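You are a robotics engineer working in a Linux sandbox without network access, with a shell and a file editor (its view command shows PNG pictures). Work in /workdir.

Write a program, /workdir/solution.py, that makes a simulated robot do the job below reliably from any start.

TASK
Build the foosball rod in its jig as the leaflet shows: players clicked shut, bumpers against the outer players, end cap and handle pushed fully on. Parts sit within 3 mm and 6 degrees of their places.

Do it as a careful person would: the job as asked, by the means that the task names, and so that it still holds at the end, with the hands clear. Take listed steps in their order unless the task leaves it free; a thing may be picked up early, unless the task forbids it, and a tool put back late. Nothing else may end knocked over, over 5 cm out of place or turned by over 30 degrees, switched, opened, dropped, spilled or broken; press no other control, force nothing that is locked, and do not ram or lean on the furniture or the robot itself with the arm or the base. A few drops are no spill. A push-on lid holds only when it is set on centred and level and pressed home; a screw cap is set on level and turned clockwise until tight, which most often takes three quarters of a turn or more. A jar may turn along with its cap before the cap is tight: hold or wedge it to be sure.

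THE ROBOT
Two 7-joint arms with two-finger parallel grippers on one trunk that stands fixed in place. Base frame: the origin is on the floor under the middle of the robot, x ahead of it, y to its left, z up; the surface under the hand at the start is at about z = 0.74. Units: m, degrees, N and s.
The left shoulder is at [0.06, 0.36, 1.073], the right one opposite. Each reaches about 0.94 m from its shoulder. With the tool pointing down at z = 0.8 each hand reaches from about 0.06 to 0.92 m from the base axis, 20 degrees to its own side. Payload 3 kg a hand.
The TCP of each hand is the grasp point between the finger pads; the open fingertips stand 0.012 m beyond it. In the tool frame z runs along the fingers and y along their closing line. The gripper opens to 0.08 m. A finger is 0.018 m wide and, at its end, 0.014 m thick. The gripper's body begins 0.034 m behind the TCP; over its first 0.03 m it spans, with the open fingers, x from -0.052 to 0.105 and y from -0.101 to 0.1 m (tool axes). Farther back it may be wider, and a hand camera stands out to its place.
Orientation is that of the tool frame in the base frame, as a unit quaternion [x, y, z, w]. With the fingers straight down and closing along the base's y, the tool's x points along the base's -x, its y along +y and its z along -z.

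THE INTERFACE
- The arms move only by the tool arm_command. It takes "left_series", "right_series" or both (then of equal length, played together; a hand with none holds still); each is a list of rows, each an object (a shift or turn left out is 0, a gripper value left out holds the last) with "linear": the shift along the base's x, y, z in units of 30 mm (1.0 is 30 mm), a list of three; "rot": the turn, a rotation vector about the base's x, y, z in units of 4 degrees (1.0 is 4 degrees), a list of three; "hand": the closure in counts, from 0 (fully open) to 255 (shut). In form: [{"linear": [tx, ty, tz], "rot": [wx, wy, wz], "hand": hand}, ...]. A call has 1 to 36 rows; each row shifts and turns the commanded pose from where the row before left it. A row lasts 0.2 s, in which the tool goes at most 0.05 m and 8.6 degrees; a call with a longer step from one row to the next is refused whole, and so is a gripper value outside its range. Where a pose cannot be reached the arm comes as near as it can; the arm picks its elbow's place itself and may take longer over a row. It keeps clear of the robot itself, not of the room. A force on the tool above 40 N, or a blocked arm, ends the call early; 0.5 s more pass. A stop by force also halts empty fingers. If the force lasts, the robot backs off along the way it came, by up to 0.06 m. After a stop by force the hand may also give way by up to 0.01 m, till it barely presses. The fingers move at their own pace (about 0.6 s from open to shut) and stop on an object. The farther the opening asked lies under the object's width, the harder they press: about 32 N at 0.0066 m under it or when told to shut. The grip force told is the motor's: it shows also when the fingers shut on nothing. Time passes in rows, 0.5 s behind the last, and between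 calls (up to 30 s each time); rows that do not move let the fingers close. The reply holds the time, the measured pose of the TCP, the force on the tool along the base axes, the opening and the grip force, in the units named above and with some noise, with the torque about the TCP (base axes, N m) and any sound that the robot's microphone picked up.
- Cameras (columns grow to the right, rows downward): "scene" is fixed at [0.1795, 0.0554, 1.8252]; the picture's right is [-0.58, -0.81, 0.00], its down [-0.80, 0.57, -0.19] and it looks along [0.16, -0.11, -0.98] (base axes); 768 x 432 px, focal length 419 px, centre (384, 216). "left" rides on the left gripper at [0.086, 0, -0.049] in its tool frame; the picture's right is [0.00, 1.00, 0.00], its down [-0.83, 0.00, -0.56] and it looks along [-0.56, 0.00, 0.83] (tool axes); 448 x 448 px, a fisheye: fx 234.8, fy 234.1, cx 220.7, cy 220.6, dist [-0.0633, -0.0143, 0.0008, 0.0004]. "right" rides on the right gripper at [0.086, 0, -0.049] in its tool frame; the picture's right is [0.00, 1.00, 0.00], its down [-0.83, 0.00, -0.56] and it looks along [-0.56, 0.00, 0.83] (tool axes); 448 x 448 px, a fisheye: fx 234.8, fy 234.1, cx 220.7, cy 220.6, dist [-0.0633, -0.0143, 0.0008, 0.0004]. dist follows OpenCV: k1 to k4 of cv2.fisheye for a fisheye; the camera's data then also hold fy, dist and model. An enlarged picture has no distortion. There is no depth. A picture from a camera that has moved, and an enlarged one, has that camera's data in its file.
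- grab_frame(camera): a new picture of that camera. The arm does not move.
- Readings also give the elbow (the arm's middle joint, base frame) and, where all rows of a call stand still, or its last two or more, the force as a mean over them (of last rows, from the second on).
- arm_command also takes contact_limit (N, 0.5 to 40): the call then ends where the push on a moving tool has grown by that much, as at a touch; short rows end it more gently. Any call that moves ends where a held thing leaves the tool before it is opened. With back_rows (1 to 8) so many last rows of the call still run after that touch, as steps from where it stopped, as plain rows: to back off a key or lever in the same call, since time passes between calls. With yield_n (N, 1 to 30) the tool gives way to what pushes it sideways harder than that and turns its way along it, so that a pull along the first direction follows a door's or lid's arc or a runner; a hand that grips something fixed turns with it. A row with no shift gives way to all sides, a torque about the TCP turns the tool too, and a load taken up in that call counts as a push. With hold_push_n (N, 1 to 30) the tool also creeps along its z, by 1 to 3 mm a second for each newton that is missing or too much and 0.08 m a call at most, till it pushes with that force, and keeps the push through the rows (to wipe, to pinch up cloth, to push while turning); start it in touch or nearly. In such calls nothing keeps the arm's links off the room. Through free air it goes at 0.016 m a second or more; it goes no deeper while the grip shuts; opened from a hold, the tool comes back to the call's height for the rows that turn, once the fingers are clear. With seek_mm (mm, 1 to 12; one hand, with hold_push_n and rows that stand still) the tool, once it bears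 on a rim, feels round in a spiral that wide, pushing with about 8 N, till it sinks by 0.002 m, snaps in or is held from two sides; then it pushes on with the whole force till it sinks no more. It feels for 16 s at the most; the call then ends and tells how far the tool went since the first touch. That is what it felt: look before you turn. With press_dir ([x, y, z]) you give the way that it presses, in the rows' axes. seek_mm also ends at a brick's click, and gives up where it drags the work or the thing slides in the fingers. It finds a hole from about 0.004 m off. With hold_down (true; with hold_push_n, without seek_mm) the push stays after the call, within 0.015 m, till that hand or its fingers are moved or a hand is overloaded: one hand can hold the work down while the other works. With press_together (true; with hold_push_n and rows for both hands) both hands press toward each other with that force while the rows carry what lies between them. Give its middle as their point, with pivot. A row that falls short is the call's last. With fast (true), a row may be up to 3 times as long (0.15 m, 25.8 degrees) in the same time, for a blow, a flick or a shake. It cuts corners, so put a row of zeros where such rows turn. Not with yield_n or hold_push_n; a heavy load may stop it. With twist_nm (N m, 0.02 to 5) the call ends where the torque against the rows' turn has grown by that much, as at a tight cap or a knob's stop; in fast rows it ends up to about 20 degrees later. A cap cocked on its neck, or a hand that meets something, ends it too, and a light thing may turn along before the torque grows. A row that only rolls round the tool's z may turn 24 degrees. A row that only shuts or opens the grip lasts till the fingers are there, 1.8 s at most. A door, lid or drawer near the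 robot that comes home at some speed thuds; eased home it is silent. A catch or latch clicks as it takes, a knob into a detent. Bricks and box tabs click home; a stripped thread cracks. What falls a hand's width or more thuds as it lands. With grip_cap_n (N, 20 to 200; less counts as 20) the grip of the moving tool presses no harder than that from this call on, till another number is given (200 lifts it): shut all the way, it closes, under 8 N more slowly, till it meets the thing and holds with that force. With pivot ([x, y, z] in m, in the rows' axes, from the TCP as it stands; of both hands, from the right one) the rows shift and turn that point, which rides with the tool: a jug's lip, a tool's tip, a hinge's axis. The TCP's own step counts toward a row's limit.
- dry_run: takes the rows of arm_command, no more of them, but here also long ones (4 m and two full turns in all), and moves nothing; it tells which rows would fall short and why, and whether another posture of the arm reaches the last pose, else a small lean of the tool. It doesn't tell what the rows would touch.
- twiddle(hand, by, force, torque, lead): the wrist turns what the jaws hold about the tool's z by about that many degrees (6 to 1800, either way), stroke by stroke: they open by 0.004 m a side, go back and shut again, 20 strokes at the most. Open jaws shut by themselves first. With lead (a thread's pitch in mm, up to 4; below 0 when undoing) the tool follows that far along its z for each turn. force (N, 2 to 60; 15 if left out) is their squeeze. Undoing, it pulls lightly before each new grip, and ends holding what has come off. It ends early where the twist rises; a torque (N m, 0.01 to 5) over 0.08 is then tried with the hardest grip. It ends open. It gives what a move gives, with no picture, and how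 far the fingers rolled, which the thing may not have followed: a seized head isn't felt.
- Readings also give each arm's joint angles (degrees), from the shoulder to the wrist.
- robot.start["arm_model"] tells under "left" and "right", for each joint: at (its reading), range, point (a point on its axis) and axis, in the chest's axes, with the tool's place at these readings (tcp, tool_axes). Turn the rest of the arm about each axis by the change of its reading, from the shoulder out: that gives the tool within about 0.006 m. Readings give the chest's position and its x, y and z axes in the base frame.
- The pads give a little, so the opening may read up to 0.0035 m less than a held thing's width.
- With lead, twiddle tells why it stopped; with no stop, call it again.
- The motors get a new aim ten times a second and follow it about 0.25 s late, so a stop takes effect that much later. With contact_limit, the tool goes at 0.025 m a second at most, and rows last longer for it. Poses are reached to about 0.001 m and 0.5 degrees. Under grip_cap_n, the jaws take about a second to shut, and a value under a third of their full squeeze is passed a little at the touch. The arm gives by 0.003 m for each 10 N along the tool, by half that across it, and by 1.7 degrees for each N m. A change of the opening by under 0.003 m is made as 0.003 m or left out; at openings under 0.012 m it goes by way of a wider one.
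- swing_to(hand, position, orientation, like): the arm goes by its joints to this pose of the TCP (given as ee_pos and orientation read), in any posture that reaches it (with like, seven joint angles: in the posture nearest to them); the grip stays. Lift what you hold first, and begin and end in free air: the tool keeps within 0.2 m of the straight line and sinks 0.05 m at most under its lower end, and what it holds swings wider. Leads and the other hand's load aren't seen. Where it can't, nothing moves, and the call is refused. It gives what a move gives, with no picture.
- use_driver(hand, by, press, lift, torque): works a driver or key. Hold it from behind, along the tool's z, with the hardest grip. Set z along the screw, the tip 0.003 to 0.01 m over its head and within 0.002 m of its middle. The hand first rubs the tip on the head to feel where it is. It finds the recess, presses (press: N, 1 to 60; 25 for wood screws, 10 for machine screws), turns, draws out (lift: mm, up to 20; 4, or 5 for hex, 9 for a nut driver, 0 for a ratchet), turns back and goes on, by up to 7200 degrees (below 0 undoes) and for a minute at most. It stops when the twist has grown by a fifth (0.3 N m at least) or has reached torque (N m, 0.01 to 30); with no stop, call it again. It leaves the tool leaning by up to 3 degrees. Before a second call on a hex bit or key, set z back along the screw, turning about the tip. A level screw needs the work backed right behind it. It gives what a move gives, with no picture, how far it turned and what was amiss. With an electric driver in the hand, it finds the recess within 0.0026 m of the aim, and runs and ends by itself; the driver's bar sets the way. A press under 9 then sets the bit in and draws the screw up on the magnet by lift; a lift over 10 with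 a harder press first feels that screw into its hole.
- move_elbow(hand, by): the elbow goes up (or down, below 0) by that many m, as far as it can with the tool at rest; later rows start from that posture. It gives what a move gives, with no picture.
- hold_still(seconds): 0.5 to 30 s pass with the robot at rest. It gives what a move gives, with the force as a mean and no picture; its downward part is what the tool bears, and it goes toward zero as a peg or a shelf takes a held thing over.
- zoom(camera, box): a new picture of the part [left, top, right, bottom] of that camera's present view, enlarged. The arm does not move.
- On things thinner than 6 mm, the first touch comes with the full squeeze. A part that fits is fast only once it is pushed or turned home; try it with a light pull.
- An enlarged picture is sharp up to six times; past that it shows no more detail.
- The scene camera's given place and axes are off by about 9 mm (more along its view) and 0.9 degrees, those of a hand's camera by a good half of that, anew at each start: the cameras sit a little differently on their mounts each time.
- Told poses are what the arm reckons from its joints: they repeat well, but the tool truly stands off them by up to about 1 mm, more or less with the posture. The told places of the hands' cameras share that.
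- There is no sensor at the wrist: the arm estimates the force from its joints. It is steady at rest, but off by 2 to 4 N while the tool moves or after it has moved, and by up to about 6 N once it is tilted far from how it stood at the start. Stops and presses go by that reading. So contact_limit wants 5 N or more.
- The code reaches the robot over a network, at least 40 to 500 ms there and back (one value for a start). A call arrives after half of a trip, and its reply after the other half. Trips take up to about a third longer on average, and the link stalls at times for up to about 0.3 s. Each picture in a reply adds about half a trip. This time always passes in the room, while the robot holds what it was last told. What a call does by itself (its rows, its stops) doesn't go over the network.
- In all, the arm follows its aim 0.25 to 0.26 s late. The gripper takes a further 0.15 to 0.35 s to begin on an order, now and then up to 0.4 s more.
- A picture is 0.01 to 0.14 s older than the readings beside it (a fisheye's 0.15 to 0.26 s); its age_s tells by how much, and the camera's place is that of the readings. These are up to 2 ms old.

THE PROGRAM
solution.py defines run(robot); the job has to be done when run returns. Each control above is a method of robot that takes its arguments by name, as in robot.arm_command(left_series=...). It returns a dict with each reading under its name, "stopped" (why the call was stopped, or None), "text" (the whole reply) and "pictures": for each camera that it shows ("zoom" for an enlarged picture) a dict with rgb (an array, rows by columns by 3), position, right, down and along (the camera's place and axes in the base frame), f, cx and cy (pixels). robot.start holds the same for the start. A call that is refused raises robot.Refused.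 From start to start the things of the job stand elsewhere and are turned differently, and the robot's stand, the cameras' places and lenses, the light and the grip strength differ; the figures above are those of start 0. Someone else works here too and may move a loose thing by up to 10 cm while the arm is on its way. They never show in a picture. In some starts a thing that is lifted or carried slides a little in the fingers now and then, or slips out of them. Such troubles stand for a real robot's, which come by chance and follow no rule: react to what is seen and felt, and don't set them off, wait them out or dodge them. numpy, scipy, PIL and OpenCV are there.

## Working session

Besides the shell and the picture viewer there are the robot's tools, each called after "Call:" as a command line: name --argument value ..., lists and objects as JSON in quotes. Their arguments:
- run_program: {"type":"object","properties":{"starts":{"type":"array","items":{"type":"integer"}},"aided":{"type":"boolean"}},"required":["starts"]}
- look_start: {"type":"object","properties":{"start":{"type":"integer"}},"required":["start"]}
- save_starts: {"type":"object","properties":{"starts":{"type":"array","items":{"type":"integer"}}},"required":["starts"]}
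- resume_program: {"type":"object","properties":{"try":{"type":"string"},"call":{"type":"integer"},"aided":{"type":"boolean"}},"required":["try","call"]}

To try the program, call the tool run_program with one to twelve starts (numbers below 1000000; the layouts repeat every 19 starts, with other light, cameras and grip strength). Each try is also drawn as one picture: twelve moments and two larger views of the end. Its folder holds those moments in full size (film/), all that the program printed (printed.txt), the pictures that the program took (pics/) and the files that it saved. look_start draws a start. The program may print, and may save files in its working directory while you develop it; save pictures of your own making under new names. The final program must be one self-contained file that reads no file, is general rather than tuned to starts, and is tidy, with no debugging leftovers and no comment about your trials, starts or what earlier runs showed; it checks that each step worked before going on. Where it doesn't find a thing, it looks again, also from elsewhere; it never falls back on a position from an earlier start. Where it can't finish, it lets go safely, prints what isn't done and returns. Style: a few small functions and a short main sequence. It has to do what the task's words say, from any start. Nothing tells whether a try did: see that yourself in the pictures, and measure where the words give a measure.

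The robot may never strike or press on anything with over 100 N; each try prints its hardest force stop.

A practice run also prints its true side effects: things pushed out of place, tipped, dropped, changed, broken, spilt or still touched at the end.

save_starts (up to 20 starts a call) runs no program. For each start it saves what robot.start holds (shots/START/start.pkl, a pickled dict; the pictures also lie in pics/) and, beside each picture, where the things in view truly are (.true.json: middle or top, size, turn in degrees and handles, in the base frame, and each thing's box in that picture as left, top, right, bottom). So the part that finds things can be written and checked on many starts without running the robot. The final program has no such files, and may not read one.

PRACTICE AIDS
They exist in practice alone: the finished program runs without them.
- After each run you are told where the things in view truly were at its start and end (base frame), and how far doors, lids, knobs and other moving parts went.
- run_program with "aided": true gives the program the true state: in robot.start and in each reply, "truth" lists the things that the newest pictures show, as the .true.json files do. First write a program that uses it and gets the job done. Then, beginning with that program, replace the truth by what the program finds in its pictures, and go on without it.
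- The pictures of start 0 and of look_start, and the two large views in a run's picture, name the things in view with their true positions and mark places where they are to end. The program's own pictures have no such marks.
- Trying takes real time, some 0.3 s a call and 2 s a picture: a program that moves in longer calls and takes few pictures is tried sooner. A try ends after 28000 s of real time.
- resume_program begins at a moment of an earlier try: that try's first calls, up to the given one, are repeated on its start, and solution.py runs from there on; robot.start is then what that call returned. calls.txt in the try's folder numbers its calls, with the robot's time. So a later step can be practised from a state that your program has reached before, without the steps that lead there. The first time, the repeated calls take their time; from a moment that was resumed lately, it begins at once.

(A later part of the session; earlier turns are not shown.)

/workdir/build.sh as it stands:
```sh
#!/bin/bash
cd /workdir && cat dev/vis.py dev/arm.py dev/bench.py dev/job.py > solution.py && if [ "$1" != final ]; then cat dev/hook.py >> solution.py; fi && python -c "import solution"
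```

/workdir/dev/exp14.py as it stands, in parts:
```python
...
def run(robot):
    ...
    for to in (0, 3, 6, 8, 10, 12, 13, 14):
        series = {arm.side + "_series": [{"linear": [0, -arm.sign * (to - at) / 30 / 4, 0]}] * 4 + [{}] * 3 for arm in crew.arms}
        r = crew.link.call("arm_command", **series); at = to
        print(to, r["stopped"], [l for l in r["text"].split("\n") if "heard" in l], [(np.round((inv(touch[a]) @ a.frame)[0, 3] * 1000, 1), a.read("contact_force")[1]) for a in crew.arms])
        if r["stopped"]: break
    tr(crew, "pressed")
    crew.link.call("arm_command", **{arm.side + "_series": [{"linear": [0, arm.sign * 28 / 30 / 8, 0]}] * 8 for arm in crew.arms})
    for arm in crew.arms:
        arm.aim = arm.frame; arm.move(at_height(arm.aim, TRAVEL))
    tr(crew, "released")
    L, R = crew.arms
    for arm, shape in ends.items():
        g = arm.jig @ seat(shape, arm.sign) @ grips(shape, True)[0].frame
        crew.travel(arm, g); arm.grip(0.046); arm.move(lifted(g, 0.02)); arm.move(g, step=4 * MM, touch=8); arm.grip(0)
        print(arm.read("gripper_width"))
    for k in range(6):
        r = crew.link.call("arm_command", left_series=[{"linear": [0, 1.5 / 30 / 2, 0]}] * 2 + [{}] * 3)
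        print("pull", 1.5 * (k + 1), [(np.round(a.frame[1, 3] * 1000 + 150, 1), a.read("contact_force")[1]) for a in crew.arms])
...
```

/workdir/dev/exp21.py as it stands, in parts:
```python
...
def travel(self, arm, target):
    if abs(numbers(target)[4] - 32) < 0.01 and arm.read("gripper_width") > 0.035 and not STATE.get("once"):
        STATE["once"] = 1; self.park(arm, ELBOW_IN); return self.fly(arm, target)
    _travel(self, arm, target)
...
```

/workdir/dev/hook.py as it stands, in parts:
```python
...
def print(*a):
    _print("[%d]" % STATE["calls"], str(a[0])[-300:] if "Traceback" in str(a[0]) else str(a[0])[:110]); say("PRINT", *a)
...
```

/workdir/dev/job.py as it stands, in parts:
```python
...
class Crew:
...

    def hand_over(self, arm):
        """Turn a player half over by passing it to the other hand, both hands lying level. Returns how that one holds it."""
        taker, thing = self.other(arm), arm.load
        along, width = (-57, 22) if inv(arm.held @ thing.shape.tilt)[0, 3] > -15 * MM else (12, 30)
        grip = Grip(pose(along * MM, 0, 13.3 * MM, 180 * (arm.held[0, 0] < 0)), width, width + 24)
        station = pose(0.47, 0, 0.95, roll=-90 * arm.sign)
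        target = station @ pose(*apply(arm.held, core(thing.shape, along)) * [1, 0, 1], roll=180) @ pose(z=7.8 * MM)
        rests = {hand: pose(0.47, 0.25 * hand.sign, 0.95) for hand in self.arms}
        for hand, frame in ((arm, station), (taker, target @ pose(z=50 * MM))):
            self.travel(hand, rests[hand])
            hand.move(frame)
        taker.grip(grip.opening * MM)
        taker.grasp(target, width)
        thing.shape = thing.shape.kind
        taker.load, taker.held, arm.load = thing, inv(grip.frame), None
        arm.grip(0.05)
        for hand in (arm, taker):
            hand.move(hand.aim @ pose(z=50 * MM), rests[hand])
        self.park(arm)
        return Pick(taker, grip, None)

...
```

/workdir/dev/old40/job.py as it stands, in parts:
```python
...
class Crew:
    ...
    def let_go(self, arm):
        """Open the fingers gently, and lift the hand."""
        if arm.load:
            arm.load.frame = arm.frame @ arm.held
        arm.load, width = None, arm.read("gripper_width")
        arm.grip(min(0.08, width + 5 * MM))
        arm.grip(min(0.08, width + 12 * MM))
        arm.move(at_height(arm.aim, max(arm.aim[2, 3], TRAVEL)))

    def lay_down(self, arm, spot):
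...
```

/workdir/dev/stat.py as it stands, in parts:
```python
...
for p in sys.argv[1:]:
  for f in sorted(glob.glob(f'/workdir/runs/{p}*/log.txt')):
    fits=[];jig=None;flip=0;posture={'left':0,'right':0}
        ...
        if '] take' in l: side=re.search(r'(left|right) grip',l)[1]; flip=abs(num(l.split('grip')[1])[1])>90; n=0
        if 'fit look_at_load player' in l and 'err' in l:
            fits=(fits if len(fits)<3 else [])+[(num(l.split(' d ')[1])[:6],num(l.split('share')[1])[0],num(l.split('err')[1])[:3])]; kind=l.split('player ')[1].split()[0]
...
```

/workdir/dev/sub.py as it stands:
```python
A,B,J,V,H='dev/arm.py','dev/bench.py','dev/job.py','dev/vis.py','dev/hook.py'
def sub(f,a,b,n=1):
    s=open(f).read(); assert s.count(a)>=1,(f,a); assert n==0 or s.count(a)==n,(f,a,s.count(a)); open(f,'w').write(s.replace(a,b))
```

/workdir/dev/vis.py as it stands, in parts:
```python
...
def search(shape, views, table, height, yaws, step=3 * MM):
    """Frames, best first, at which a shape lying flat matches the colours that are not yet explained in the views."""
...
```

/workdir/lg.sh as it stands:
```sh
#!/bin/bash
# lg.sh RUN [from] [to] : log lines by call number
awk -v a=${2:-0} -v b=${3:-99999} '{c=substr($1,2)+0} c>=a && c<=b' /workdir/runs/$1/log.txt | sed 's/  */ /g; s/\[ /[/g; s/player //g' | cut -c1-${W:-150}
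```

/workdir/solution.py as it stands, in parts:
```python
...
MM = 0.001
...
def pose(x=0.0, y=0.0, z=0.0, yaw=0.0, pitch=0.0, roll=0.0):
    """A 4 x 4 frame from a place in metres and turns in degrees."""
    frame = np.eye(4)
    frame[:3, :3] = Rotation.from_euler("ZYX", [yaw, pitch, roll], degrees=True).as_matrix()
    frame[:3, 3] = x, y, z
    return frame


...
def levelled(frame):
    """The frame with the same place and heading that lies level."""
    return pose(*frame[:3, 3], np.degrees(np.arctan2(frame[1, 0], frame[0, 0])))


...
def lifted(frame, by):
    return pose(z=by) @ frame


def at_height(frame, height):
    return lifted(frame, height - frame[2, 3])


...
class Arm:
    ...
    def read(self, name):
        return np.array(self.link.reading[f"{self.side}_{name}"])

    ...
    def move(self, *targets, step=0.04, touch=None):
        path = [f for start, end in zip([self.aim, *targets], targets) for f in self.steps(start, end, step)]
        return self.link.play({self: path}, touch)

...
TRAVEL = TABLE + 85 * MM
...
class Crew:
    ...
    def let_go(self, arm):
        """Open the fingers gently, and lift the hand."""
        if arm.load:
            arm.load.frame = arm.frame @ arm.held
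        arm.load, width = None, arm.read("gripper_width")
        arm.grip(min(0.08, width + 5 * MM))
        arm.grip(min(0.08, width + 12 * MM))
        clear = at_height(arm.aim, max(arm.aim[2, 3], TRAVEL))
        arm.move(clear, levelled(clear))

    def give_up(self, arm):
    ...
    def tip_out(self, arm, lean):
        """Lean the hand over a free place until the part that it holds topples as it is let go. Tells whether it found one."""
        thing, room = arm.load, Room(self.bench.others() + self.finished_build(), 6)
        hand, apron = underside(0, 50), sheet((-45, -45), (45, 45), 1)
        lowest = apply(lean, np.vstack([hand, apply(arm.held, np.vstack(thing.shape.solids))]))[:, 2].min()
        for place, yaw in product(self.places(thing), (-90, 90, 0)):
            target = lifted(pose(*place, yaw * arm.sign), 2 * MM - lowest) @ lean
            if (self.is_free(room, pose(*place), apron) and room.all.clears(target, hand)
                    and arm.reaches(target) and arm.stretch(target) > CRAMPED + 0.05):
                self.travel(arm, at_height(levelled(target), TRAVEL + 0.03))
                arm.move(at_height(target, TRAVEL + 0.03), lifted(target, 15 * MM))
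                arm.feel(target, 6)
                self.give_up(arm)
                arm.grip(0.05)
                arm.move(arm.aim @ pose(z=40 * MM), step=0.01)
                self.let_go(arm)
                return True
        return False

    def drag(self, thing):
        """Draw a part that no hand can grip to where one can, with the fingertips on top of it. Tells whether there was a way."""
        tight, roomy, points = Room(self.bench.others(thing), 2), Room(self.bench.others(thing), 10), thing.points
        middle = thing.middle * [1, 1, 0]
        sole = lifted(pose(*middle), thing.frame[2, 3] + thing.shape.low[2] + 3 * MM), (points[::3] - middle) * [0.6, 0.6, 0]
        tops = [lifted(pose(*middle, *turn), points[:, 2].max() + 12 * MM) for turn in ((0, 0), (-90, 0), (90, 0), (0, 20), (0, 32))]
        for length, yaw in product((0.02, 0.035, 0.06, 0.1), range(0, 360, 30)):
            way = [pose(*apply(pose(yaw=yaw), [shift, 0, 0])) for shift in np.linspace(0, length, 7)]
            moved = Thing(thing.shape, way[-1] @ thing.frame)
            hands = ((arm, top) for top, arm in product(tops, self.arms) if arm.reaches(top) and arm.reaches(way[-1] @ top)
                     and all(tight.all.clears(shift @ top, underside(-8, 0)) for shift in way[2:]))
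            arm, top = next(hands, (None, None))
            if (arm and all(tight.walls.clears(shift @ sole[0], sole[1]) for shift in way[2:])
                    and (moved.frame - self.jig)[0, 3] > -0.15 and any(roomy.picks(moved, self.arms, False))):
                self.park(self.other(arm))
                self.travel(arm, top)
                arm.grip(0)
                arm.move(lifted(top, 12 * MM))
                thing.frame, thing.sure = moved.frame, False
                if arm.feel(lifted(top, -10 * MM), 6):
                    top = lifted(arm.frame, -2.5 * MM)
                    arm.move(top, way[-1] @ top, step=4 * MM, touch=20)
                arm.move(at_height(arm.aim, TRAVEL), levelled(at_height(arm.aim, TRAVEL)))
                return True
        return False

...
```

Call:
run_program --starts '[46]' --aided true

```text
start 46: the program ran to its end; ended at 129 s after 83 calls; force stops 0; side effects: none; picture: runs/053_start46/film.png
truly, at the start (base frame, m): player back middle [0.266, -0.019, 0.748], turned -121.0 degrees; player back middle [0.391, 0.464, 0.748], turned 87.0 degrees; player back middle [0.272, 0.17, 0.748], turned 173.0 degrees; steel rod middle [0.521, 0.02, 0.768], turned -1.0 degrees; rubber bumper middle [0.347, 0.25, 0.757], turned 77.0 degrees; rubber bumper middle [0.453, -0.228, 0.757], turned 2.0 degrees; end cap middle [0.367, 0.334, 0.756], turned -103.0 degrees; striped player front middle [0.347, -0.239, 0.745], turned 110.0 degrees; striped player front middle [0.554, -0.301, 0.745], turned 177.0 degrees; striped player front middle [0.332, -0.363, 0.745], turned -115.0 degrees; rod handle middle [0.457, -0.331, 0.76], turned 93.0 degrees; short parts rest middle [0.357, 0.294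, 0.744], turned -103.0 degrees; leaflet middle [0.698, 0.032, 0.873], turned -94.0 degrees; long parts rest middle [0.456, -0.298, 0.744], turned -88.0 degrees; rod rest middle [0.522, 0.02, 0.754], turned -91.0 degrees; lid middle [0.87, 0.54, 0.893], turned -80.0 degrees
truly, at the end (base frame, m): player back middle [0.266, -0.019, 0.748], turned -121.0 degrees; player back middle [0.391, 0.464, 0.748], turned 87.0 degrees; player back middle [0.272, 0.17, 0.748], turned 173.0 degrees; steel rod middle [0.521, 0.02, 0.768], turned -1.0 degrees; rubber bumper middle [0.347, 0.25, 0.757], turned 77.0 degrees; rubber bumper middle [0.453, -0.228, 0.757], turned 2.0 degrees; end cap middle [0.367, 0.334, 0.756], turned -103.0 degrees; striped player front middle [0.347, -0.239, 0.745], turned 110.0 degrees; striped player front middle [0.554, -0.301, 0.745], turned 177.0 degrees; striped player front middle [0.249, -0.371, 0.745], turned -90.0 degrees; rod handle middle [0.457, -0.331, 0.76], turned 93.0 degrees; long parts rest middle [0.456, -0.298, 0.744], turned -88.0 degrees; short parts rest middle [0.357, 0.294, 0.744], turned -103.0 degrees
[83] 
    return self.link.play({self: path}, touch)
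           ~~~~~~~~~~~~~~^^^^^^^^^^^^^^^^^^^^^
  File "solution.py", line 1532, in play
    out = _play(self, paths, touch)
  File "solution.py", line 418, in play
    raise Mishap(stopped or "the arm fell short")
<run_path>.Mishap: the arm fell short
```

```bash
cd /workdir && W=200 ./lg.sh 053_start46 60 700 | grep -v RESULT | head -40
```

```text
[60 99s] feel 6 False r left [-0.5 0.3 -0.1] F [1.8 0.5 1.2]
[64 103s] take front [-47.9 -500.2 0. 0. 0. 0. ] right grip [2.5 0. ] open 46 slide [0. 0. 0.]
[70 111s] fit take front d [0.2 -0. 0. -0.1 0. 0. ] share 0.75 err [0. 0.2 0.5] yaw -0.1 tilt 0
[73 115s] feel 8 False r left [0. 0.1 -0.8] F [1. -0.1 1.1]
[77 120s] lay_down front [-148.7 -370.8 0. 0.2 0. 0. ]
[80 125s] feel 6 False r left [0.3 -0.3 0.5] F [1.6 -0.4 0.9]
[83 129s] REACH right (row 5: joint 4 at its end (1 is at the shoulder); short by 0.0 m and 7.0 degrees) [0.26 -0.37 0.82] [119. 69. -86. 174. 79. 78. -50.]
[83 129s] PRINT Traceback (most recent call last):
[83 129s] END
```

```bash
cd /workdir && cat > /tmp/e.py <<'E'
exec(open('dev/sub.py').read())
sub(J,'''        clear = at_height(arm.aim, max(arm.aim[2, 3], TRAVEL))
        arm.move(clear, levelled(clear))
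''','''        arm.move(at_height(arm.aim, max(arm.aim[2, 3], TRAVEL)))
''')
sub(J,'''                arm.move(at_height(arm.aim, TRAVEL), levelled(at_height(arm.aim, TRAVEL)))
''','''                arm.move(at_height(arm.aim, TRAVEL))
''')
sub(J,'''                self.travel(arm, at_height(levelled(target), TRAVEL + 0.03))
                arm.move(at_height(target, TRAVEL + 0.03), lifted(target, 15 * MM))
''','''                above = at_height(target, TRAVEL + 0.03)
                self.travel(arm, levelled(above))
                arm.move(above, lifted(target, 15 * MM))
''')
sub(J,'''                arm.move(arm.aim @ pose(z=40 * MM), step=0.01)
                self.let_go(arm)
''','''                arm.move(arm.aim @ pose(z=40 * MM), above, levelled(above), step=0.015)
''')
E
python /tmp/e.py;  cat dev/{vis,arm,bench,job,hook}.py dev/exp21.py > solution.py && python -c "import solution"
```

```text
(no output)
```

Call:
run_program --starts '[46]' --aided true

```text
start 46: the program ran to its end; ended at 176 s after 113 calls; force stops 0; side effects: none; picture: runs/054_start46/film.png
truly, at the start (base frame, m): player back middle [0.266, -0.019, 0.748], turned -121.0 degrees; player back middle [0.391, 0.464, 0.748], turned 87.0 degrees; player back middle [0.272, 0.17, 0.748], turned 173.0 degrees; steel rod middle [0.521, 0.02, 0.768], turned -1.0 degrees; rubber bumper middle [0.347, 0.25, 0.757], turned 77.0 degrees; rubber bumper middle [0.453, -0.228, 0.757], turned 2.0 degrees; end cap middle [0.367, 0.334, 0.756], turned -103.0 degrees; striped player front middle [0.347, -0.239, 0.745], turned 110.0 degrees; striped player front middle [0.554, -0.301, 0.745], turned 177.0 degrees; striped player front middle [0.332, -0.363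, 0.745], turned -115.0 degrees; rod handle middle [0.457, -0.331, 0.76], turned 93.0 degrees; short parts rest middle [0.357, 0.294, 0.744], turned -103.0 degrees; leaflet middle [0.698, 0.032, 0.873], turned -94.0 degrees; long parts rest middle [0.456, -0.298, 0.744], turned -88.0 degrees; rod rest middle [0.522, 0.02, 0.754], turned -91.0 degrees; lid middle [0.87, 0.54, 0.893], turned -80.0 degrees
truly, at the end (base frame, m): player back middle [0.266, -0.019, 0.748], turned -121.0 degrees; player back middle [0.391, 0.464, 0.748], turned 87.0 degrees; player back middle [0.272, 0.17, 0.748], turned 173.0 degrees; steel rod middle [0.521, 0.02, 0.768], turned -1.0 degrees; rubber bumper middle [0.347, 0.25, 0.757], turned 77.0 degrees; rubber bumper middle [0.453, -0.228, 0.757], turned 2.0 degrees; end cap middle [0.367, 0.334, 0.756], turned -103.0 degrees; striped player front middle [0.347, -0.239, 0.745], turned 110.0 degrees; striped player front middle [0.554, -0.301, 0.745], turned 177.0 degrees; striped player front middle [0.286, -0.37, 0.745], turned -90.0 degrees; rod handle middle [0.457, -0.331, 0.76], turned 93.0 degrees; long parts rest middle [0.456, -0.298, 0.744], turned -88.0 degrees; short parts rest middle [0.357, 0.294, 0.744], turned -103.0 degrees; rod rest middle [0.522, 0.02, 0.754], turned -91.0 degrees
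[113]  self.link.play({self: path}, touch)
           ~~~~~~~~~~~~~~^^^^^^^^^^^^^^^^^^^^^
  File "solution.py", line 1531, in play
    out = _play(self, paths, touch)
  File "solution.py", line 414, in play
    raise Mishap("the part has left the fingers")
<run_path>.Mishap: the part has left the fingers
```

```bash
cd /workdir && W=200 ./lg.sh 054_start46 80 700 | grep -v RESULT | head -40
```

```text
[90 137s] examine front [-153.6 -368.9 0. -0.9 0. 0. ] 3 views
[90 137s] -> front [-153.1 -368.4 0. -1. 0. 0. ] err [-1.2 1. 0.5] yaw 0.4 tilt 0
[90 137s] STATE picks 0 [258.8 -369.1 740. -0.6 0. 0. ]
[90 137s] drag front
[94 147s] feel 6 True r left [-6.8 0.3 10.9] F [1.8 -0.7 1.2]
[95 150s] feel 20 False r left [-1.7 -0.6 1.9] F [-2.7 0.4 12.1]
[96 151s] STATE dragged True
[103 161s] examine front [-118.1 -368.7 0. -1. 0. 0. ] 3 views
[103 161s] -> front [-120.2 -369.9 0. -1.2 0. 0. ] err [-0.4 0.8 0.5] yaw 0.2 tilt 0
[103 161s] STATE picks 2 [291.6 -370.4 740. -0.8 0. 0. ]
[103 161s] take front [-120.2 -369.9 0. -1.2 0. 0. ] right grip [32. 0.] open 34 slide [0. 0. 0.]
[108 170s] fit take front d [0.8 -0.1 0. -0. 0. 0. ] share 0.82 err [0.2 0.5 0.5] yaw 0.3 tilt 0
[110 172s] feel 8 False r left [-0.3 -0.4 0. ] F [1.2 1. 1.5]
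[113 176s] note [] stopped in row 2 (right hand): the held thing left the tool; the commanded pose is now the measured one
[113 176s] PRINT Traceback (most recent call last):
[113 176s] END
```

```bash
cd /workdir; python - <<'E'
import glob,re,collections
C=collections.Counter();F=collections.Counter()
for f in glob.glob('runs/0[345]*/log.txt'):
    cur=None
    for l in open(f):
        m=re.search(r'take (?:player |end )?(\w+) .*grip \[\s*(-?[\d.]+)',l)
        if m and '] take' in l: cur=(m[1],round(float(m[2]))); 
        if cur and 'feel 8' in l and 'False' in l: C[cur]+=1; last=cur; cur=None
        if 'has left the fingers' in l and 'PRINT' in l or ('left the tool' in l and 'Traceback' in l): F[last]+=1
for k in sorted(C): print(k,C[k],F[k],end='; ')
E
```

```text
('back', -57) 8 0; ('back', -22) 1 0; ('back', 2) 130 8; ('back', 4) 1 0; ('back', 32) 3 0; ('bumper', -2) 155 4; ('bumper', 0) 17 1; ('cap', 0) 68 0; ('front', -57) 9 0; ('front', -40) 1 0; ('front', 2) 11 1; ('front', 13) 1 0; ('front', 18) 147 1; ('front', 19) 1 0; ('front', 32) 15 1; ('handle', 0) 76 4; 
```

```bash
cd /workdir && ./build.sh && mkdir -p dev/old55 && cp dev/{vis,arm,bench,job,hook}.py dev/old55/
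```

```text
(no output)
```

Call:
run_program --starts '[50,57,58,59,60,61,62,63]' --aided true

```text
start 50: the program ran to its end; ended at 887 s after 538 calls; force stops 0; side effects: none; picture: runs/055_start50/film.png
truly, at the start (base frame, m): player back middle [0.352, 0.152, 0.748], turned 31.0 degrees; player back middle [0.44, 0.152, 0.748], turned 164.0 degrees; player back middle [0.477, 0.3, 0.748], turned -34.0 degrees; steel rod middle [0.587, -0.181, 0.768], turned -2.0 degrees; rubber bumper middle [0.507, 0.085, 0.757], turned 93.0 degrees; rubber bumper middle [0.477, -0.446, 0.757], turned -4.0 degrees; end cap middle [0.502, 0.172, 0.756], turned -87.0 degrees; striped player front middle [0.683, -0.455, 0.745], turned -38.0 degrees; striped player front middle [0.34, -0.367, 0.745], turned 64.0 degrees; striped player front middle [0.349, -0.523, 0.745], turned -157.0 degrees; rod handle middle [0.471, -0.548, 0.76], turned 87.0 degrees; rod rest middle [0.587, -0.181, 0.754], turned -92.0 degrees; short parts rest middle [0.505, 0.13, 0.744], turned -87.0 degrees; leaflet middle [0.801, -0.151, 0.873], turned -110.0 degrees; long parts rest middle [0.473, -0.516, 0.744], turned -94.0 degrees
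truly, at the end (base frame, m): player back middle [0.448, -0.15, 0.778], turned -90.0 degrees; player back middle [0.448, -0.28, 0.778], turned -90.0 degrees; player back middle [0.447, -0.021, 0.778], turned -90.0 degrees; steel rod middle [0.459, -0.15, 0.781], turned 0.0 degrees; rubber bumper middle [0.459, 0.005, 0.78], turned -180.0 degrees; rubber bumper middle [0.46, -0.306, 0.78], turned 0.0 degrees; end cap middle [0.459, 0.186, 0.78], turned -180.0 degrees; striped player front middle [0.448, -0.15, 0.787], turned -89.0 degrees; striped player front middle [0.447, -0.021, 0.787], turned -89.0 degrees; striped player front middle [0.448, -0.28, 0.787], turned -89.0 degrees; rod handle middle [0.46, -0.488, 0.781], turned 180.0 degrees; long parts rest middle [0.472, -0.516, 0.744], turned -94.0 degrees; short parts rest middle [0.505, 0.13, 0.744], turned -87.0 degrees
[70] player back: the player back is no longer under the hand
[537] The foosball rod is built.

start 57: the program ran to its end; ended at 718 s after 525 calls; force stops 0; side effects: none; picture: runs/055_start57/film.png
truly, at the start (base frame, m): player back middle [0.372, 0.227, 0.748], turned -76.0 degrees; player back middle [0.554, 0.283, 0.748], turned 89.0 degrees; player back middle [0.402, 0.117, 0.748], turned 98.0 degrees; steel rod middle [0.625, -0.127, 0.768], turned 3.0 degrees; rubber bumper middle [0.523, 0.117, 0.757], turned 95.0 degrees; rubber bumper middle [0.526, -0.379, 0.757], turned 9.0 degrees; end cap middle [0.516, 0.203, 0.756], turned -85.0 degrees; striped player front middle [0.438, -0.432, 0.745], turned -66.0 degrees; striped player front middle [0.384, -0.354, 0.745], turned -79.0 degrees; striped player front middle [0.447, -0.56,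 0.745], turned -161.0 degrees; rod handle middle [0.543, -0.48, 0.76], turned 100.0 degrees; short parts rest middle [0.52, 0.161, 0.744], turned -85.0 degrees; rod rest middle [0.625, -0.127, 0.754], turned -87.0 degrees; leaflet middle [0.803, -0.09, 0.873], turned -97.0 degrees; long parts rest middle [0.538, -0.448, 0.744], turned -81.0 degrees
truly, at the end (base frame, m): player back middle [0.498, -0.15, 0.778], turned -90.0 degrees; player back middle [0.498, -0.021, 0.778], turned -90.0 degrees; player back middle [0.498, -0.28, 0.778], turned -90.0 degrees; steel rod middle [0.51, -0.149, 0.781], turned 0.0 degrees; rubber bumper middle [0.511, 0.005, 0.78], turned 0.0 degrees; rubber bumper middle [0.51, -0.306, 0.78], turned 0.0 degrees; end cap middle [0.511, 0.186, 0.78], turned 0.0 degrees; striped player front middle [0.498, -0.15, 0.787], turned -90.0 degrees; striped player front middle [0.498, -0.021, 0.787], turned -89.0 degrees; striped player front middle [0.498, -0.28, 0.787], turned -90.0 degrees; rod handle middle [0.509, -0.487, 0.781], turned 0.0 degrees; long parts rest middle [0.537, -0.448, 0.744], turned -81.0 degrees; short parts rest middle [0.522, 0.162, 0.744], turned -86.0 degrees
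[524] The foosball rod is built.

start 58: the program ran to its end; ended at 955 s after 530 calls; force stops 0; side effects: none; picture: runs/055_start58/film.png
truly, at the start (base frame, m): player back middle [0.378, 0.046, 0.748], turned 143.0 degrees; player back middle [0.386, 0.305, 0.748], turned 97.0 degrees; player back middle [0.41, 0.471, 0.748], turned 155.0 degrees; steel rod middle [0.629, 0.095, 0.768], turned -4.0 degrees; rubber bumper middle [0.538, 0.308, 0.757], turned 113.0 degrees; rubber bumper middle [0.539, -0.303, 0.757], turned -3.0 degrees; end cap middle [0.504, 0.388, 0.756], turned -67.0 degrees; striped player front middle [0.39, -0.416, 0.745], turned 56.0 degrees; striped player front middle [0.4, -0.274, 0.745], turned -20.0 degrees; striped player front middle [0.353, -0.123, 0.745], turned -150.0 degrees; rod handle middle [0.533, -0.405, 0.76], turned 88.0 degrees; short parts rest middle [0.521, 0.349, 0.744], turned -67.0 degrees; leaflet middle [0.793, -0.062, 0.873], turned -88.0 degrees; long parts rest middle [0.535, -0.373, 0.744], turned -93.0 degrees; rod rest middle [0.63, 0.095, 0.754], turned -94.0 degrees
truly, at the end (base frame, m): player back middle [0.498, -0.13, 0.778], turned -90.0 degrees; player back middle [0.498, 0.0, 0.778], turned -90.0 degrees; player back middle [0.499, 0.129, 0.778], turned -90.0 degrees; steel rod middle [0.51, 0.001, 0.781], turned 0.0 degrees; rubber bumper middle [0.511, 0.155, 0.78], turned 180.0 degrees; rubber bumper middle [0.51, -0.156, 0.78], turned 0.0 degrees; end cap middle [0.511, 0.336, 0.78], turned 0.0 degrees; striped player front middle [0.498, -0.13, 0.787], turned -90.0 degrees; striped player front middle [0.498, 0.0, 0.787], turned -90.0 degrees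; striped player front middle [0.499, 0.129, 0.787], turned -90.0 degrees; rod handle middle [0.51, -0.337, 0.781], turned 180.0 degrees; long parts rest middle [0.535, -0.373, 0.744], turned -94.0 degrees; short parts rest middle [0.52, 0.349, 0.744], turned -67.0 degrees
[529] The foosball rod is built.

start 59: the program ran to its end; ended at 750 s after 509 calls; force stops 0; side effects: none; picture: runs/055_start59/film.png
truly, at the start (base frame, m): player back middle [0.334, -0.019, 0.748], turned 43.0 degrees; player back middle [0.352, 0.099, 0.748], turned -82.0 degrees; player back middle [0.366, 0.19, 0.748], turned 30.0 degrees; steel rod middle [0.624, -0.261, 0.768], turned 3.0 degrees; rubber bumper middle [0.518, 0.07, 0.757], turned 95.0 degrees; rubber bumper middle [0.467, -0.443, 0.757], turned 10.0 degrees; end cap middle [0.511, 0.157, 0.756], turned -85.0 degrees; striped player front middle [0.339, -0.433, 0.745], turned 121.0 degrees; striped player front middle [0.364, -0.519, 0.745], turned -92.0 degrees; striped player front middle [0.458, -0.688, 0.745], turned -5.0 degrees; rod handle middle [0.486, -0.543, 0.76], turned 101.0 degrees; short parts rest middle [0.515, 0.115, 0.744], turned -85.0 degrees; rod rest middle [0.624, -0.26, 0.754], turned -87.0 degrees; long parts rest middle [0.48, -0.511, 0.744], turned -80.0 degrees
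truly, at the end (base frame, m): player back middle [0.447, -0.33, 0.778], turned -90.0 degrees; player back middle [0.448, -0.2, 0.778], turned -90.0 degrees; player back middle [0.448, -0.071, 0.778], turned -90.0 degrees; steel rod middle [0.46, -0.2, 0.781], turned 0.0 degrees; rubber bumper middle [0.46, -0.045, 0.78], turned 0.0 degrees; rubber bumper middle [0.459, -0.356, 0.78], turned 180.0 degrees; end cap middle [0.46, 0.135, 0.78], turned 180.0 degrees; striped player front middle [0.448, -0.2, 0.787], turned -90.0 degrees; striped player front middle [0.448, -0.071, 0.787], turned -90.0 degrees; striped player front middle [0.447, -0.329, 0.787], turned -91.0 degrees; rod handle middle [0.459, -0.538, 0.781], turned 0.0 degrees; long parts rest middle [0.481, -0.511, 0.744], turned -80.0 degrees; short parts rest middle [0.515, 0.115, 0.744], turned -85.0 degrees
[508] The foosball rod is built.

start 60: the program ran to its end; ended at 875 s after 601 calls; force stops 0; side effects: none; picture: runs/055_start60/film.png
truly, at the start (base frame, m): player back middle [0.331, -0.052, 0.748], turned -60.0 degrees; player back middle [0.32, 0.244, 0.748], turned -57.0 degrees; player back middle [0.428, 0.462, 0.748], turned -173.0 degrees; steel rod middle [0.596, -0.125, 0.768], turned 8.0 degrees; rubber bumper middle [0.497, 0.182, 0.757], turned 94.0 degrees; rubber bumper middle [0.498, -0.32, 0.757], turned 2.0 degrees; end cap middle [0.492, 0.269, 0.756], turned -86.0 degrees; striped player front middle [0.309, -0.197, 0.745], turned 11.0 degrees; striped player front middle [0.358, -0.554, 0.745], turned 135.0 degrees; striped player front middle [0.345, -0.326, 0.745], turned -134.0 degrees; rod handle middle [0.503, -0.422,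 0.76], turned 93.0 degrees; rod rest middle [0.597, -0.125, 0.754], turned -82.0 degrees; leaflet middle [0.801, -0.07, 0.873], turned -87.0 degrees; short parts rest middle [0.495, 0.227, 0.744], turned -86.0 degrees; long parts rest middle [0.502, -0.39, 0.744], turned -88.0 degrees
truly, at the end (base frame, m): player back middle [0.447, -0.18, 0.778], turned -90.0 degrees; player back middle [0.448, -0.05, 0.778], turned -90.0 degrees; player back middle [0.449, 0.079, 0.778], turned -90.0 degrees; steel rod middle [0.46, -0.049, 0.781], turned 0.0 degrees; rubber bumper middle [0.461, 0.106, 0.78], turned 0.0 degrees; rubber bumper middle [0.459, -0.206, 0.78], turned 0.0 degrees; end cap middle [0.462, 0.287, 0.78], turned 180.0 degrees; striped player front middle [0.449, 0.079, 0.787], turned -89.0 degrees; striped player front middle [0.447, -0.179, 0.787], turned -91.0 degrees; striped player front middle [0.448, -0.05, 0.787], turned -90.0 degrees; rod handle middle [0.459, -0.386, 0.781], turned 0.0 degrees; long parts rest middle [0.503, -0.39, 0.744], turned -89.0 degrees; short parts rest middle [0.497, 0.227, 0.744], turned -86.0 degrees
[184] making room for the rod: the part has left the fingers
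[222] making room for the rod: the part has left the fingers
[600] The foosball rod is built.

start 61: the program ran to its end; ended at 857 s after 623 calls; force stops 0; side effects: none; picture: runs/055_start61/film.png
truly, at the start (base frame, m): player back middle [0.37, -0.124, 0.748], turned 33.0 degrees; player back middle [0.429, 0.223, 0.748], turned -74.0 degrees; player back middle [0.359, 0.062, 0.748], turned 152.0 degrees; steel rod middle [0.622, 0.019, 0.768], turned 2.0 degrees; rubber bumper middle [0.534, 0.211, 0.757], turned 83.0 degrees; rubber bumper middle [0.554, -0.298, 0.757], turned 3.0 degrees; end cap middle [0.544, 0.298, 0.756], turned -97.0 degrees; striped player front middle [0.408, -0.325, 0.745], turned 128.0 degrees; striped player front middle [0.395, -0.551, 0.745], turned 48.0 degrees; striped player front middle [0.496, -0.394, 0.745], turned -175.0 degrees; rod handle middle [0.56, -0.4, 0.76], turned 95.0 degrees; long parts rest middle [0.559, -0.368, 0.744], turned -87.0 degrees; short parts rest middle [0.539, 0.256, 0.744], turned -97.0 degrees; rod rest middle [0.623, 0.019, 0.754], turned -88.0 degrees; leaflet middle [0.827, -0.129, 0.873], turned -76.0 degrees
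truly, at the end (base frame, m): player back middle [0.498, -0.18, 0.778], turned -90.0 degrees; player back middle [0.499, 0.079, 0.778], turned -90.0 degrees; player back middle [0.498, -0.05, 0.778], turned -90.0 degrees; steel rod middle [0.51, -0.049, 0.781], turned 0.0 degrees; rubber bumper middle [0.511, 0.106, 0.78], turned 0.0 degrees; rubber bumper middle [0.509, -0.206, 0.78], turned 4.0 degrees; end cap middle [0.511, 0.287, 0.78], turned 0.0 degrees; striped player front middle [0.499, 0.079, 0.787], turned -89.0 degrees; striped player front middle [0.498, -0.18, 0.787], turned -89.0 degrees; striped player front middle [0.498, -0.05, 0.787], turned -89.0 degrees; rod handle middle [0.509, -0.386, 0.781], turned 180.0 degrees; long parts rest middle [0.557, -0.368, 0.744], turned -87.0 degrees; short parts rest middle [0.538, 0.256, 0.744], turned -96.0 degrees
[622] The foosball rod is built.

start 62: the program ran to its end; ended at 942 s after 639 calls; force stops 0; side effects: none; picture: runs/055_start62/film.png
truly, at the start (base frame, m): player back middle [0.487, 0.002, 0.748], turned -19.0 degrees; player back middle [0.473, 0.224, 0.748], turned 2.0 degrees; player back middle [0.531, 0.384, 0.748], turned 14.0 degrees; steel rod middle [0.717, -0.071, 0.768], turned 0.0 degrees; rubber bumper middle [0.646, 0.153, 0.757], turned 90.0 degrees; rubber bumper middle [0.608, -0.334, 0.757], turned -17.0 degrees; end cap middle [0.645, 0.239, 0.756], turned -90.0 degrees; striped player front middle [0.463, -0.16, 0.745], turned -139.0 degrees; striped player front middle [0.475, -0.56, 0.745], turned 150.0 degrees; striped player front middle [0.492, -0.409, 0.745], turned -178.0 degrees; rod handle middle [0.58, -0.433, 0.76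], turned 75.0 degrees; short parts rest middle [0.645, 0.198, 0.744], turned -90.0 degrees; long parts rest middle [0.589, -0.401, 0.744], turned -107.0 degrees; rod rest middle [0.718, -0.071, 0.754], turned -90.0 degrees
truly, at the end (base frame, m): player back middle [0.598, 0.029, 0.778], turned -90.0 degrees; player back middle [0.598, -0.23, 0.778], turned -90.0 degrees; player back middle [0.598, -0.1, 0.778], turned -90.0 degrees; steel rod middle [0.611, -0.099, 0.781], turned 0.0 degrees; rubber bumper middle [0.611, 0.055, 0.78], turned 0.0 degrees; rubber bumper middle [0.611, -0.256, 0.78], turned 0.0 degrees; end cap middle [0.611, 0.236, 0.78], turned 180.0 degrees; striped player front middle [0.598, 0.029, 0.787], turned -89.0 degrees; striped player front middle [0.598, -0.1, 0.787], turned -89.0 degrees; striped player front middle [0.598, -0.229, 0.787], turned -91.0 degrees; rod handle middle [0.611, -0.437, 0.781], turned 180.0 degrees; long parts rest middle [0.588, -0.401, 0.744], turned -106.0 degrees; short parts rest middle [0.645, 0.198, 0.744], turned -89.0 degrees
[288] player front: the part has left the fingers
[316] player front: the part has left the fingers
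[549] end cap and handle: the part has left the fingers
[638] The foosball rod is built.

start 63: the program ran to its end; ended at 942 s after 605 calls; force stops 0; side effects: none; picture: runs/055_start63/film.png
truly, at the start (base frame, m): player back middle [0.264, -0.189, 0.748], turned 135.0 degrees; player back middle [0.369, 0.103, 0.748], turned -36.0 degrees; player back middle [0.366, 0.269, 0.748], turned 7.0 degrees; steel rod middle [0.527, -0.118, 0.768], turned 0.0 degrees; rubber bumper middle [0.462, 0.082, 0.757], turned 94.0 degrees; rubber bumper middle [0.425, -0.441, 0.757], turned 12.0 degrees; end cap middle [0.457, 0.169, 0.756], turned -86.0 degrees; striped player front middle [0.304, -0.623, 0.745], turned 97.0 degrees; striped player front middle [0.622, -0.411, 0.745], turned -164.0 degrees; striped player front middle [0.299, -0.352, 0.745], turned -103.0 degrees; rod handle middle [0.446, -0.541, 0.76], turned 103.0 degrees; long parts rest middle [0.44, -0.509, 0.744], turned -78.0 degrees; short parts rest middle [0.46, 0.127, 0.744], turned -86.0 degrees; leaflet middle [0.691, -0.049, 0.873], turned -87.0 degrees; rod rest middle [0.528, -0.118, 0.754], turned -90.0 degrees
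truly, at the end (base frame, m): player back middle [0.398, -0.279, 0.778], turned -90.0 degrees; player back middle [0.398, -0.15, 0.778], turned -90.0 degrees; player back middle [0.398, -0.021, 0.778], turned -90.0 degrees; steel rod middle [0.41, -0.149, 0.781], turned 0.0 degrees; rubber bumper middle [0.41, 0.005, 0.78], turned 0.0 degrees; rubber bumper middle [0.41, -0.306, 0.78], turned -179.0 degrees; end cap middle [0.409, 0.187, 0.78], turned -180.0 degrees; striped player front middle [0.398, -0.149, 0.787], turned -91.0 degrees; striped player front middle [0.398, -0.021, 0.787], turned -90.0 degrees; striped player front middle [0.398, -0.28, 0.787], turned -89.0 degrees; rod handle middle [0.411, -0.487, 0.781], turned -180.0 degrees; long parts rest middle [0.441, -0.509, 0.744], turned -79.0 degrees; short parts rest middle [0.46, 0.128, 0.744], turned -87.0 degrees
[120] player back: the player back is no longer under the hand
[604] The foosball rod is built.
```

```bash
cd /workdir; cat > dev/sum.py <<'E'
"""compact summary: sum.py RUNPREFIX..."""
import sys,glob,re
for p in sys.argv[1:]:
  for f in sorted(glob.glob(f'/workdir/runs/{p}*/log.txt')):
    out=[];L=open(f).read().splitlines();n=0
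    for l in L:
        if not l.startswith('['): continue
        c=l[1:].split()[0]; t=l.split('] ',1)[1].strip().replace('player ','').replace('end cap','cap')
        if t.startswith('->'): out.append(f"{c}:ex-"+'-'.join(t.split('[')[0].split()[1:]))
        elif t.startswith(('hand_over','tip_out','drag','REACH','REFUSED')): out.append(f"{c}:{t.split()[0]}")
        elif t.startswith('PRINT') and 'is built' not in t: out.append(f"{c}:!{t.split(': ')[-1][4:34]}!")
        elif t.startswith('RESULT'): out.append('=> '+' '.join(t.split()[2:6]))
        elif t.startswith(('take','STEP')): n=0
        elif t.startswith('fit look_at_load'):
            n+=1
            if n%3==1 and n>3: out.append(f"{c}:redo-{t.split()[2]}")
    print(f.split('/')[3],' '.join(out))
E
python dev/sum.py 055 | cut -c1-420; W=140 ./lg.sh 055_start61 45 700 | grep -E "new|gone" | head
```

```text
055_start50 70:!back is no longer under the ha! 88:ex-back => worst 1.5 clicks 4
055_start57 => worst 1.5 clicks 4
055_start58 159:ex-front => worst 1.5 clicks 4
055_start59 => worst 1.4 clicks 4
055_start60 184:!part has left the fingers! 200:ex-bumper-LOST 210:ex-bumper-stray 221:tip_out 222:!part has left the fingers! 238:ex-bumper-stray 251:tip_out 265:ex-bumper => worst 2.3 clicks 4
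055_start61 110:redo-back 115:redo-back 414:redo-bumper 420:redo-bumper 427:redo-bumper 433:redo-bumper 519:redo-handle 523:redo-handle 528:redo-handle 537:redo-handle 544:redo-handle 551:redo-handle 558:redo-handle 565:redo-handle => worst 1.5 clicks 4
055_start62 288:!part has left the fingers! 304:ex-front 316:!part has left the fingers! 330:ex-front 462:redo-bumper 466:redo-bumper 473:redo-bumper 480:redo-bumper 549:!part has left the fingers! 569:ex-handle => worst 1.5 clicks 4
055_start63 120:!back is no longer under the ha! 138:ex-back 533:redo-handle 540:redo-handle 546:redo-handle 555:redo-handle => worst 1.5 clicks 4
```

```bash
cd /workdir && cat > dev/thr.py <<'E'
"""threading details: thr.py RUN"""
import sys,re,glob
num=lambda s:[float(x) for x in re.findall(r'-?\d+\.?\d*',s)]
for p in sys.argv[1:]:
  for f in sorted(glob.glob(f'/workdir/runs/{p}*/log.txt')):
    fits=[];rod=None
    for l in open(f):
        if 'fit look_at_load' in l and 'player' not in l:
            fits=(fits if len(fits)<3 else [])+[(num(l.split(' d ')[1])[:6],num(l.split('share')[1])[0],num(l.split('err')[1])[:3] if 'err' in l else [0,0,0],l.split('look_at_load ')[1].split(' d')[0])]
        if 'fit thread rod' in l: rod=(num(l.split(' d ')[1])[:6],num(l.split('share')[1])[0],num(l.split('err')[1])[:4] if 'err' in l else None)
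        if 'feel 10' in l and rod:
            b=max(fits,key=lambda q:q[1]+0.05*(q is fits[0]))
            print(f.split('/')[3][4:],l.split()[0][1:],b[3][-6:],l.split('left')[0].split()[-1],'part d',b[0],b[1],'err',b[2],'rod d',[rod[0][k] for k in (0,1,3)],rod[1],'err',rod[2],'left',num(l.split('left')[1])[:3]); rod=None
E
python dev/thr.py 055_start61 055_start62 055_start63 | sed 's/, /,/g' | grep -v " l part" | cut -c1-190
```

```text
start61 409 bumper r part d [-3.0,0.7,1.1,0.1,-0.9,-0.0] 0.92 err [-0.0,-2.0,1.0] rod d [-0.5,0.2,-0.0] 0.21 err [-1.0,-0.9,0.0,0.3] left [-13.0,-0.4,-0.3]
start61 418 bumper r part d [-0.4,-0.1,0.2,0.0,-0.1,-0.0] 0.85 err [-0.3,-2.3,1.3] rod d [0.5,0.1,0.0] 0.23 err [-0.5,-0.8,0.0,0.3] left [-13.4,-0.4,-0.1]
start61 422 bumper r part d [0.2,0.2,0.2,0.1,0.1,-0.0] 0.85 err [-0.7,-2.2,1.4] rod d [0.1,0.1,0.0] 0.18 err [-0.4,-0.7,1.0,0.3] left [-13.3,-0.1,-0.5]
start61 429 bumper r part d [-0.6,0.2,-0.6,0.1,0.2,-0.0] 0.87 err [-0.2,-2.2,0.7] rod d [-0.3,-0.1,-0.0] 0.12 err [-0.7,-0.8,1.0,0.3] left [-13.9,-0.8,-0.0]
start61 435 bumper r part d [0.7,0.1,0.4,0.1,0.1,-0.0] 0.93 err [-0.7,-2.5,1.4] rod d [-0.2,0.2,-0.0] 0.19 err [-0.9,-0.6,1.0,0.3] left [0.2,-0.3,0.3]
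start61 517 handle r part d [-1.7,0.2,1.0,0.0,0.2,-0.0] 0.41 err [-0.3,-2.4,1.0] rod d [0.0,0.0,-0.0] 0.0 err [-0.5,-1.1,0.0,0.4] left [-13.1,0.1,0.2]
start61 521 handle r part d [0.0,0.2,0.1,-0.1,-0.4,0.0] 0.39 err [0.5,-2.3,0.8] rod d [0.0,0.0,-0.0] 0.0 err [-0.5,-1.1,1.0,0.4] left [-13.3,-0.3,0.4]
start61 525 handle r part d [-0.4,-0.0,0.3,0.1,-0.2,0.0] 0.39 err [-0.2,-2.5,1.1] rod d [0.0,0.0,-0.0] 0.0 err [-0.5,-1.1,1.0,0.4] left [-13.8,0.0,-0.3]
start61 532 handle r part d [0.6,0.3,-0.0,-0.1,-0.2,-0.0] 0.43 err [-0.1,-2.5,1.1] rod d [0.0,0.0,-0.0] 0.0 err [-0.5,-1.1,0.0,0.4] left [-13.3,-0.6,-0.5]
start61 541 handle r part d [0.1,-0.2,-0.3,0.1,-0.6,-0.0] 0.37 err [-0.2,-2.3,1.8] rod d [0.0,0.0,-0.0] 0.0 err [-0.5,-1.1,1.0,0.4] left [-12.7,-0.2,0.6]
start61 549 handle r part d [0.0,0.4,-0.4,-0.2,-0.8,-0.0] 0.35 err [0.0,-2.7,1.2] rod d [0.0,0.0,-0.0] 0.0 err [-0.5,-1.1,0.0,0.4] left [-12.9,-0.4,-0.5]
start61 553 handle r part d [-0.1,-0.2,0.2,0.0,0.2,0.0] 0.37 err [-0.7,-2.3,1.0] rod d [0.0,0.0,-0.0] 0.0 err [-0.5,-1.1,0.0,0.4] left [-13.4,-0.2,-0.3]
start61 560 handle r part d [0.3,-0.2,0.3,0.0,0.1,-0.0] 0.36 err [-0.1,-2.1,1.6] rod d [0.0,0.0,-0.0] 0.0 err [-0.5,-1.1,0.0,0.4] left [-13.0,-0.2,-0.9]
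start61 567 handle r part d [-0.5,0.0,0.5,0.0,0.4,0.0] 0.39 err [0.1,-2.8,1.9] rod d [0.0,0.0,-0.0] 0.0 err [-0.5,-1.1,0.0,0.4] left [0.5,0.4,0.6]
start62 460 bumper r part d [-3.3,0.4,0.8,0.0,-0.9,-0.0] 0.75 err [-0.4,-0.8,0.6] rod d [2.1,0.2,0.1] 0.22 err [1.8,1.3,0.0,0.4] left [-11.4,0.3,-0.0]
start62 464 bumper r part d [-0.7,-0.3,0.5,0.0,-0.3,0.0] 0.79 err [-0.2,-1.2,0.3] rod d [0.2,-0.1,0.0] 0.22 err [2.0,-0.8,0.0,0.4] left [-11.9,0.1,-0.3]
start62 471 bumper r part d [0.3,-0.2,0.0,0.0,0.1,-0.0] 0.82 err [0.1,-0.8,1.1] rod d [0.4,-0.0,0.0] 0.25 err [2.3,-0.8,1.0,0.4] left [-12.0,0.3,-0.8]
start62 478 bumper r part d [-0.2,0.2,0.3,0.0,-0.0,-0.0] 0.84 err [0.0,-1.6,1.6] rod d [-0.7,0.0,-0.0] 0.31 err [1.6,-0.8,1.0,0.4] left [-11.9,0.0,0.0]
start62 482 bumper r part d [0.1,0.0,-0.5,0.0,0.2,-0.0] 0.81 err [0.2,-0.7,1.1] rod d [0.4,0.2,0.0] 0.33 err [2.0,-0.6,1.0,0.4] left [-0.1,1.0,0.0]
start62 592 handle r part d [-1.5,0.4,0.1,-0.2,-0.5,-0.0] 0.43 err [-0.6,-0.9,0.1] rod d [0.0,0.0,-0.0] 0.0 err [-0.3,-1.0,0.0,0.3] left [0.5,0.3,0.3]
start63 450 bumper r part d [-0.3,-0.0,1.0,0.0,-0.4,-0.0] 0.84 err [0.0,-0.8,0.7] rod d [-2.0,-0.2,-0.1] 0.4 err [-1.9,0.4,1.0,0.1] left [-0.5,-0.0,0.2]
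start63 531 handle r part d [-0.7,-0.3,-0.4,0.1,-0.4,0.0] 0.4 err [0.1,-0.6,0.6] rod d [2.4,-0.0,0.1] 0.17 err [2.5,0.6,0.0,0.4] left [-11.7,-0.1,-0.3]
start63 535 handle r part d [0.3,0.1,-0.4,-0.1,-0.2,0.0] 0.41 err [0.2,-0.3,0.1] rod d [-0.5,-0.0,-0.0] 0.14 err [2.0,-0.4,0.0,0.3] left [-11.2,0.5,-0.4]
start63 542 handle r part d [-0.1,-0.0,0.5,-0.1,0.1,0.0] 0.43 err [0.4,-0.2,0.5] rod d [-0.0,-0.0,-0.0] 0.11 err [2.0,-0.4,0.0,0.3] left [-11.2,-0.4,0.0]
start63 550 handle r part d [0.2,-0.1,-0.3,-0.0,-0.2,0.0] 0.44 err [0.2,-0.3,-0.4] rod d [0.2,-0.0,0.0] 0.1 err [2.1,-0.4,0.0,0.4] left [-11.3,0.3,0.0]
start63 557 handle r part d [-0.3,0.2,-0.0,-0.2,-0.0,-0.0] 0.42 err [0.7,-0.5,0.3] rod d [-0.0,-0.0,-0.0] 0.12 err [2.1,-0.4,0.0,0.4] left [0.1,0.2,-0.1]
```

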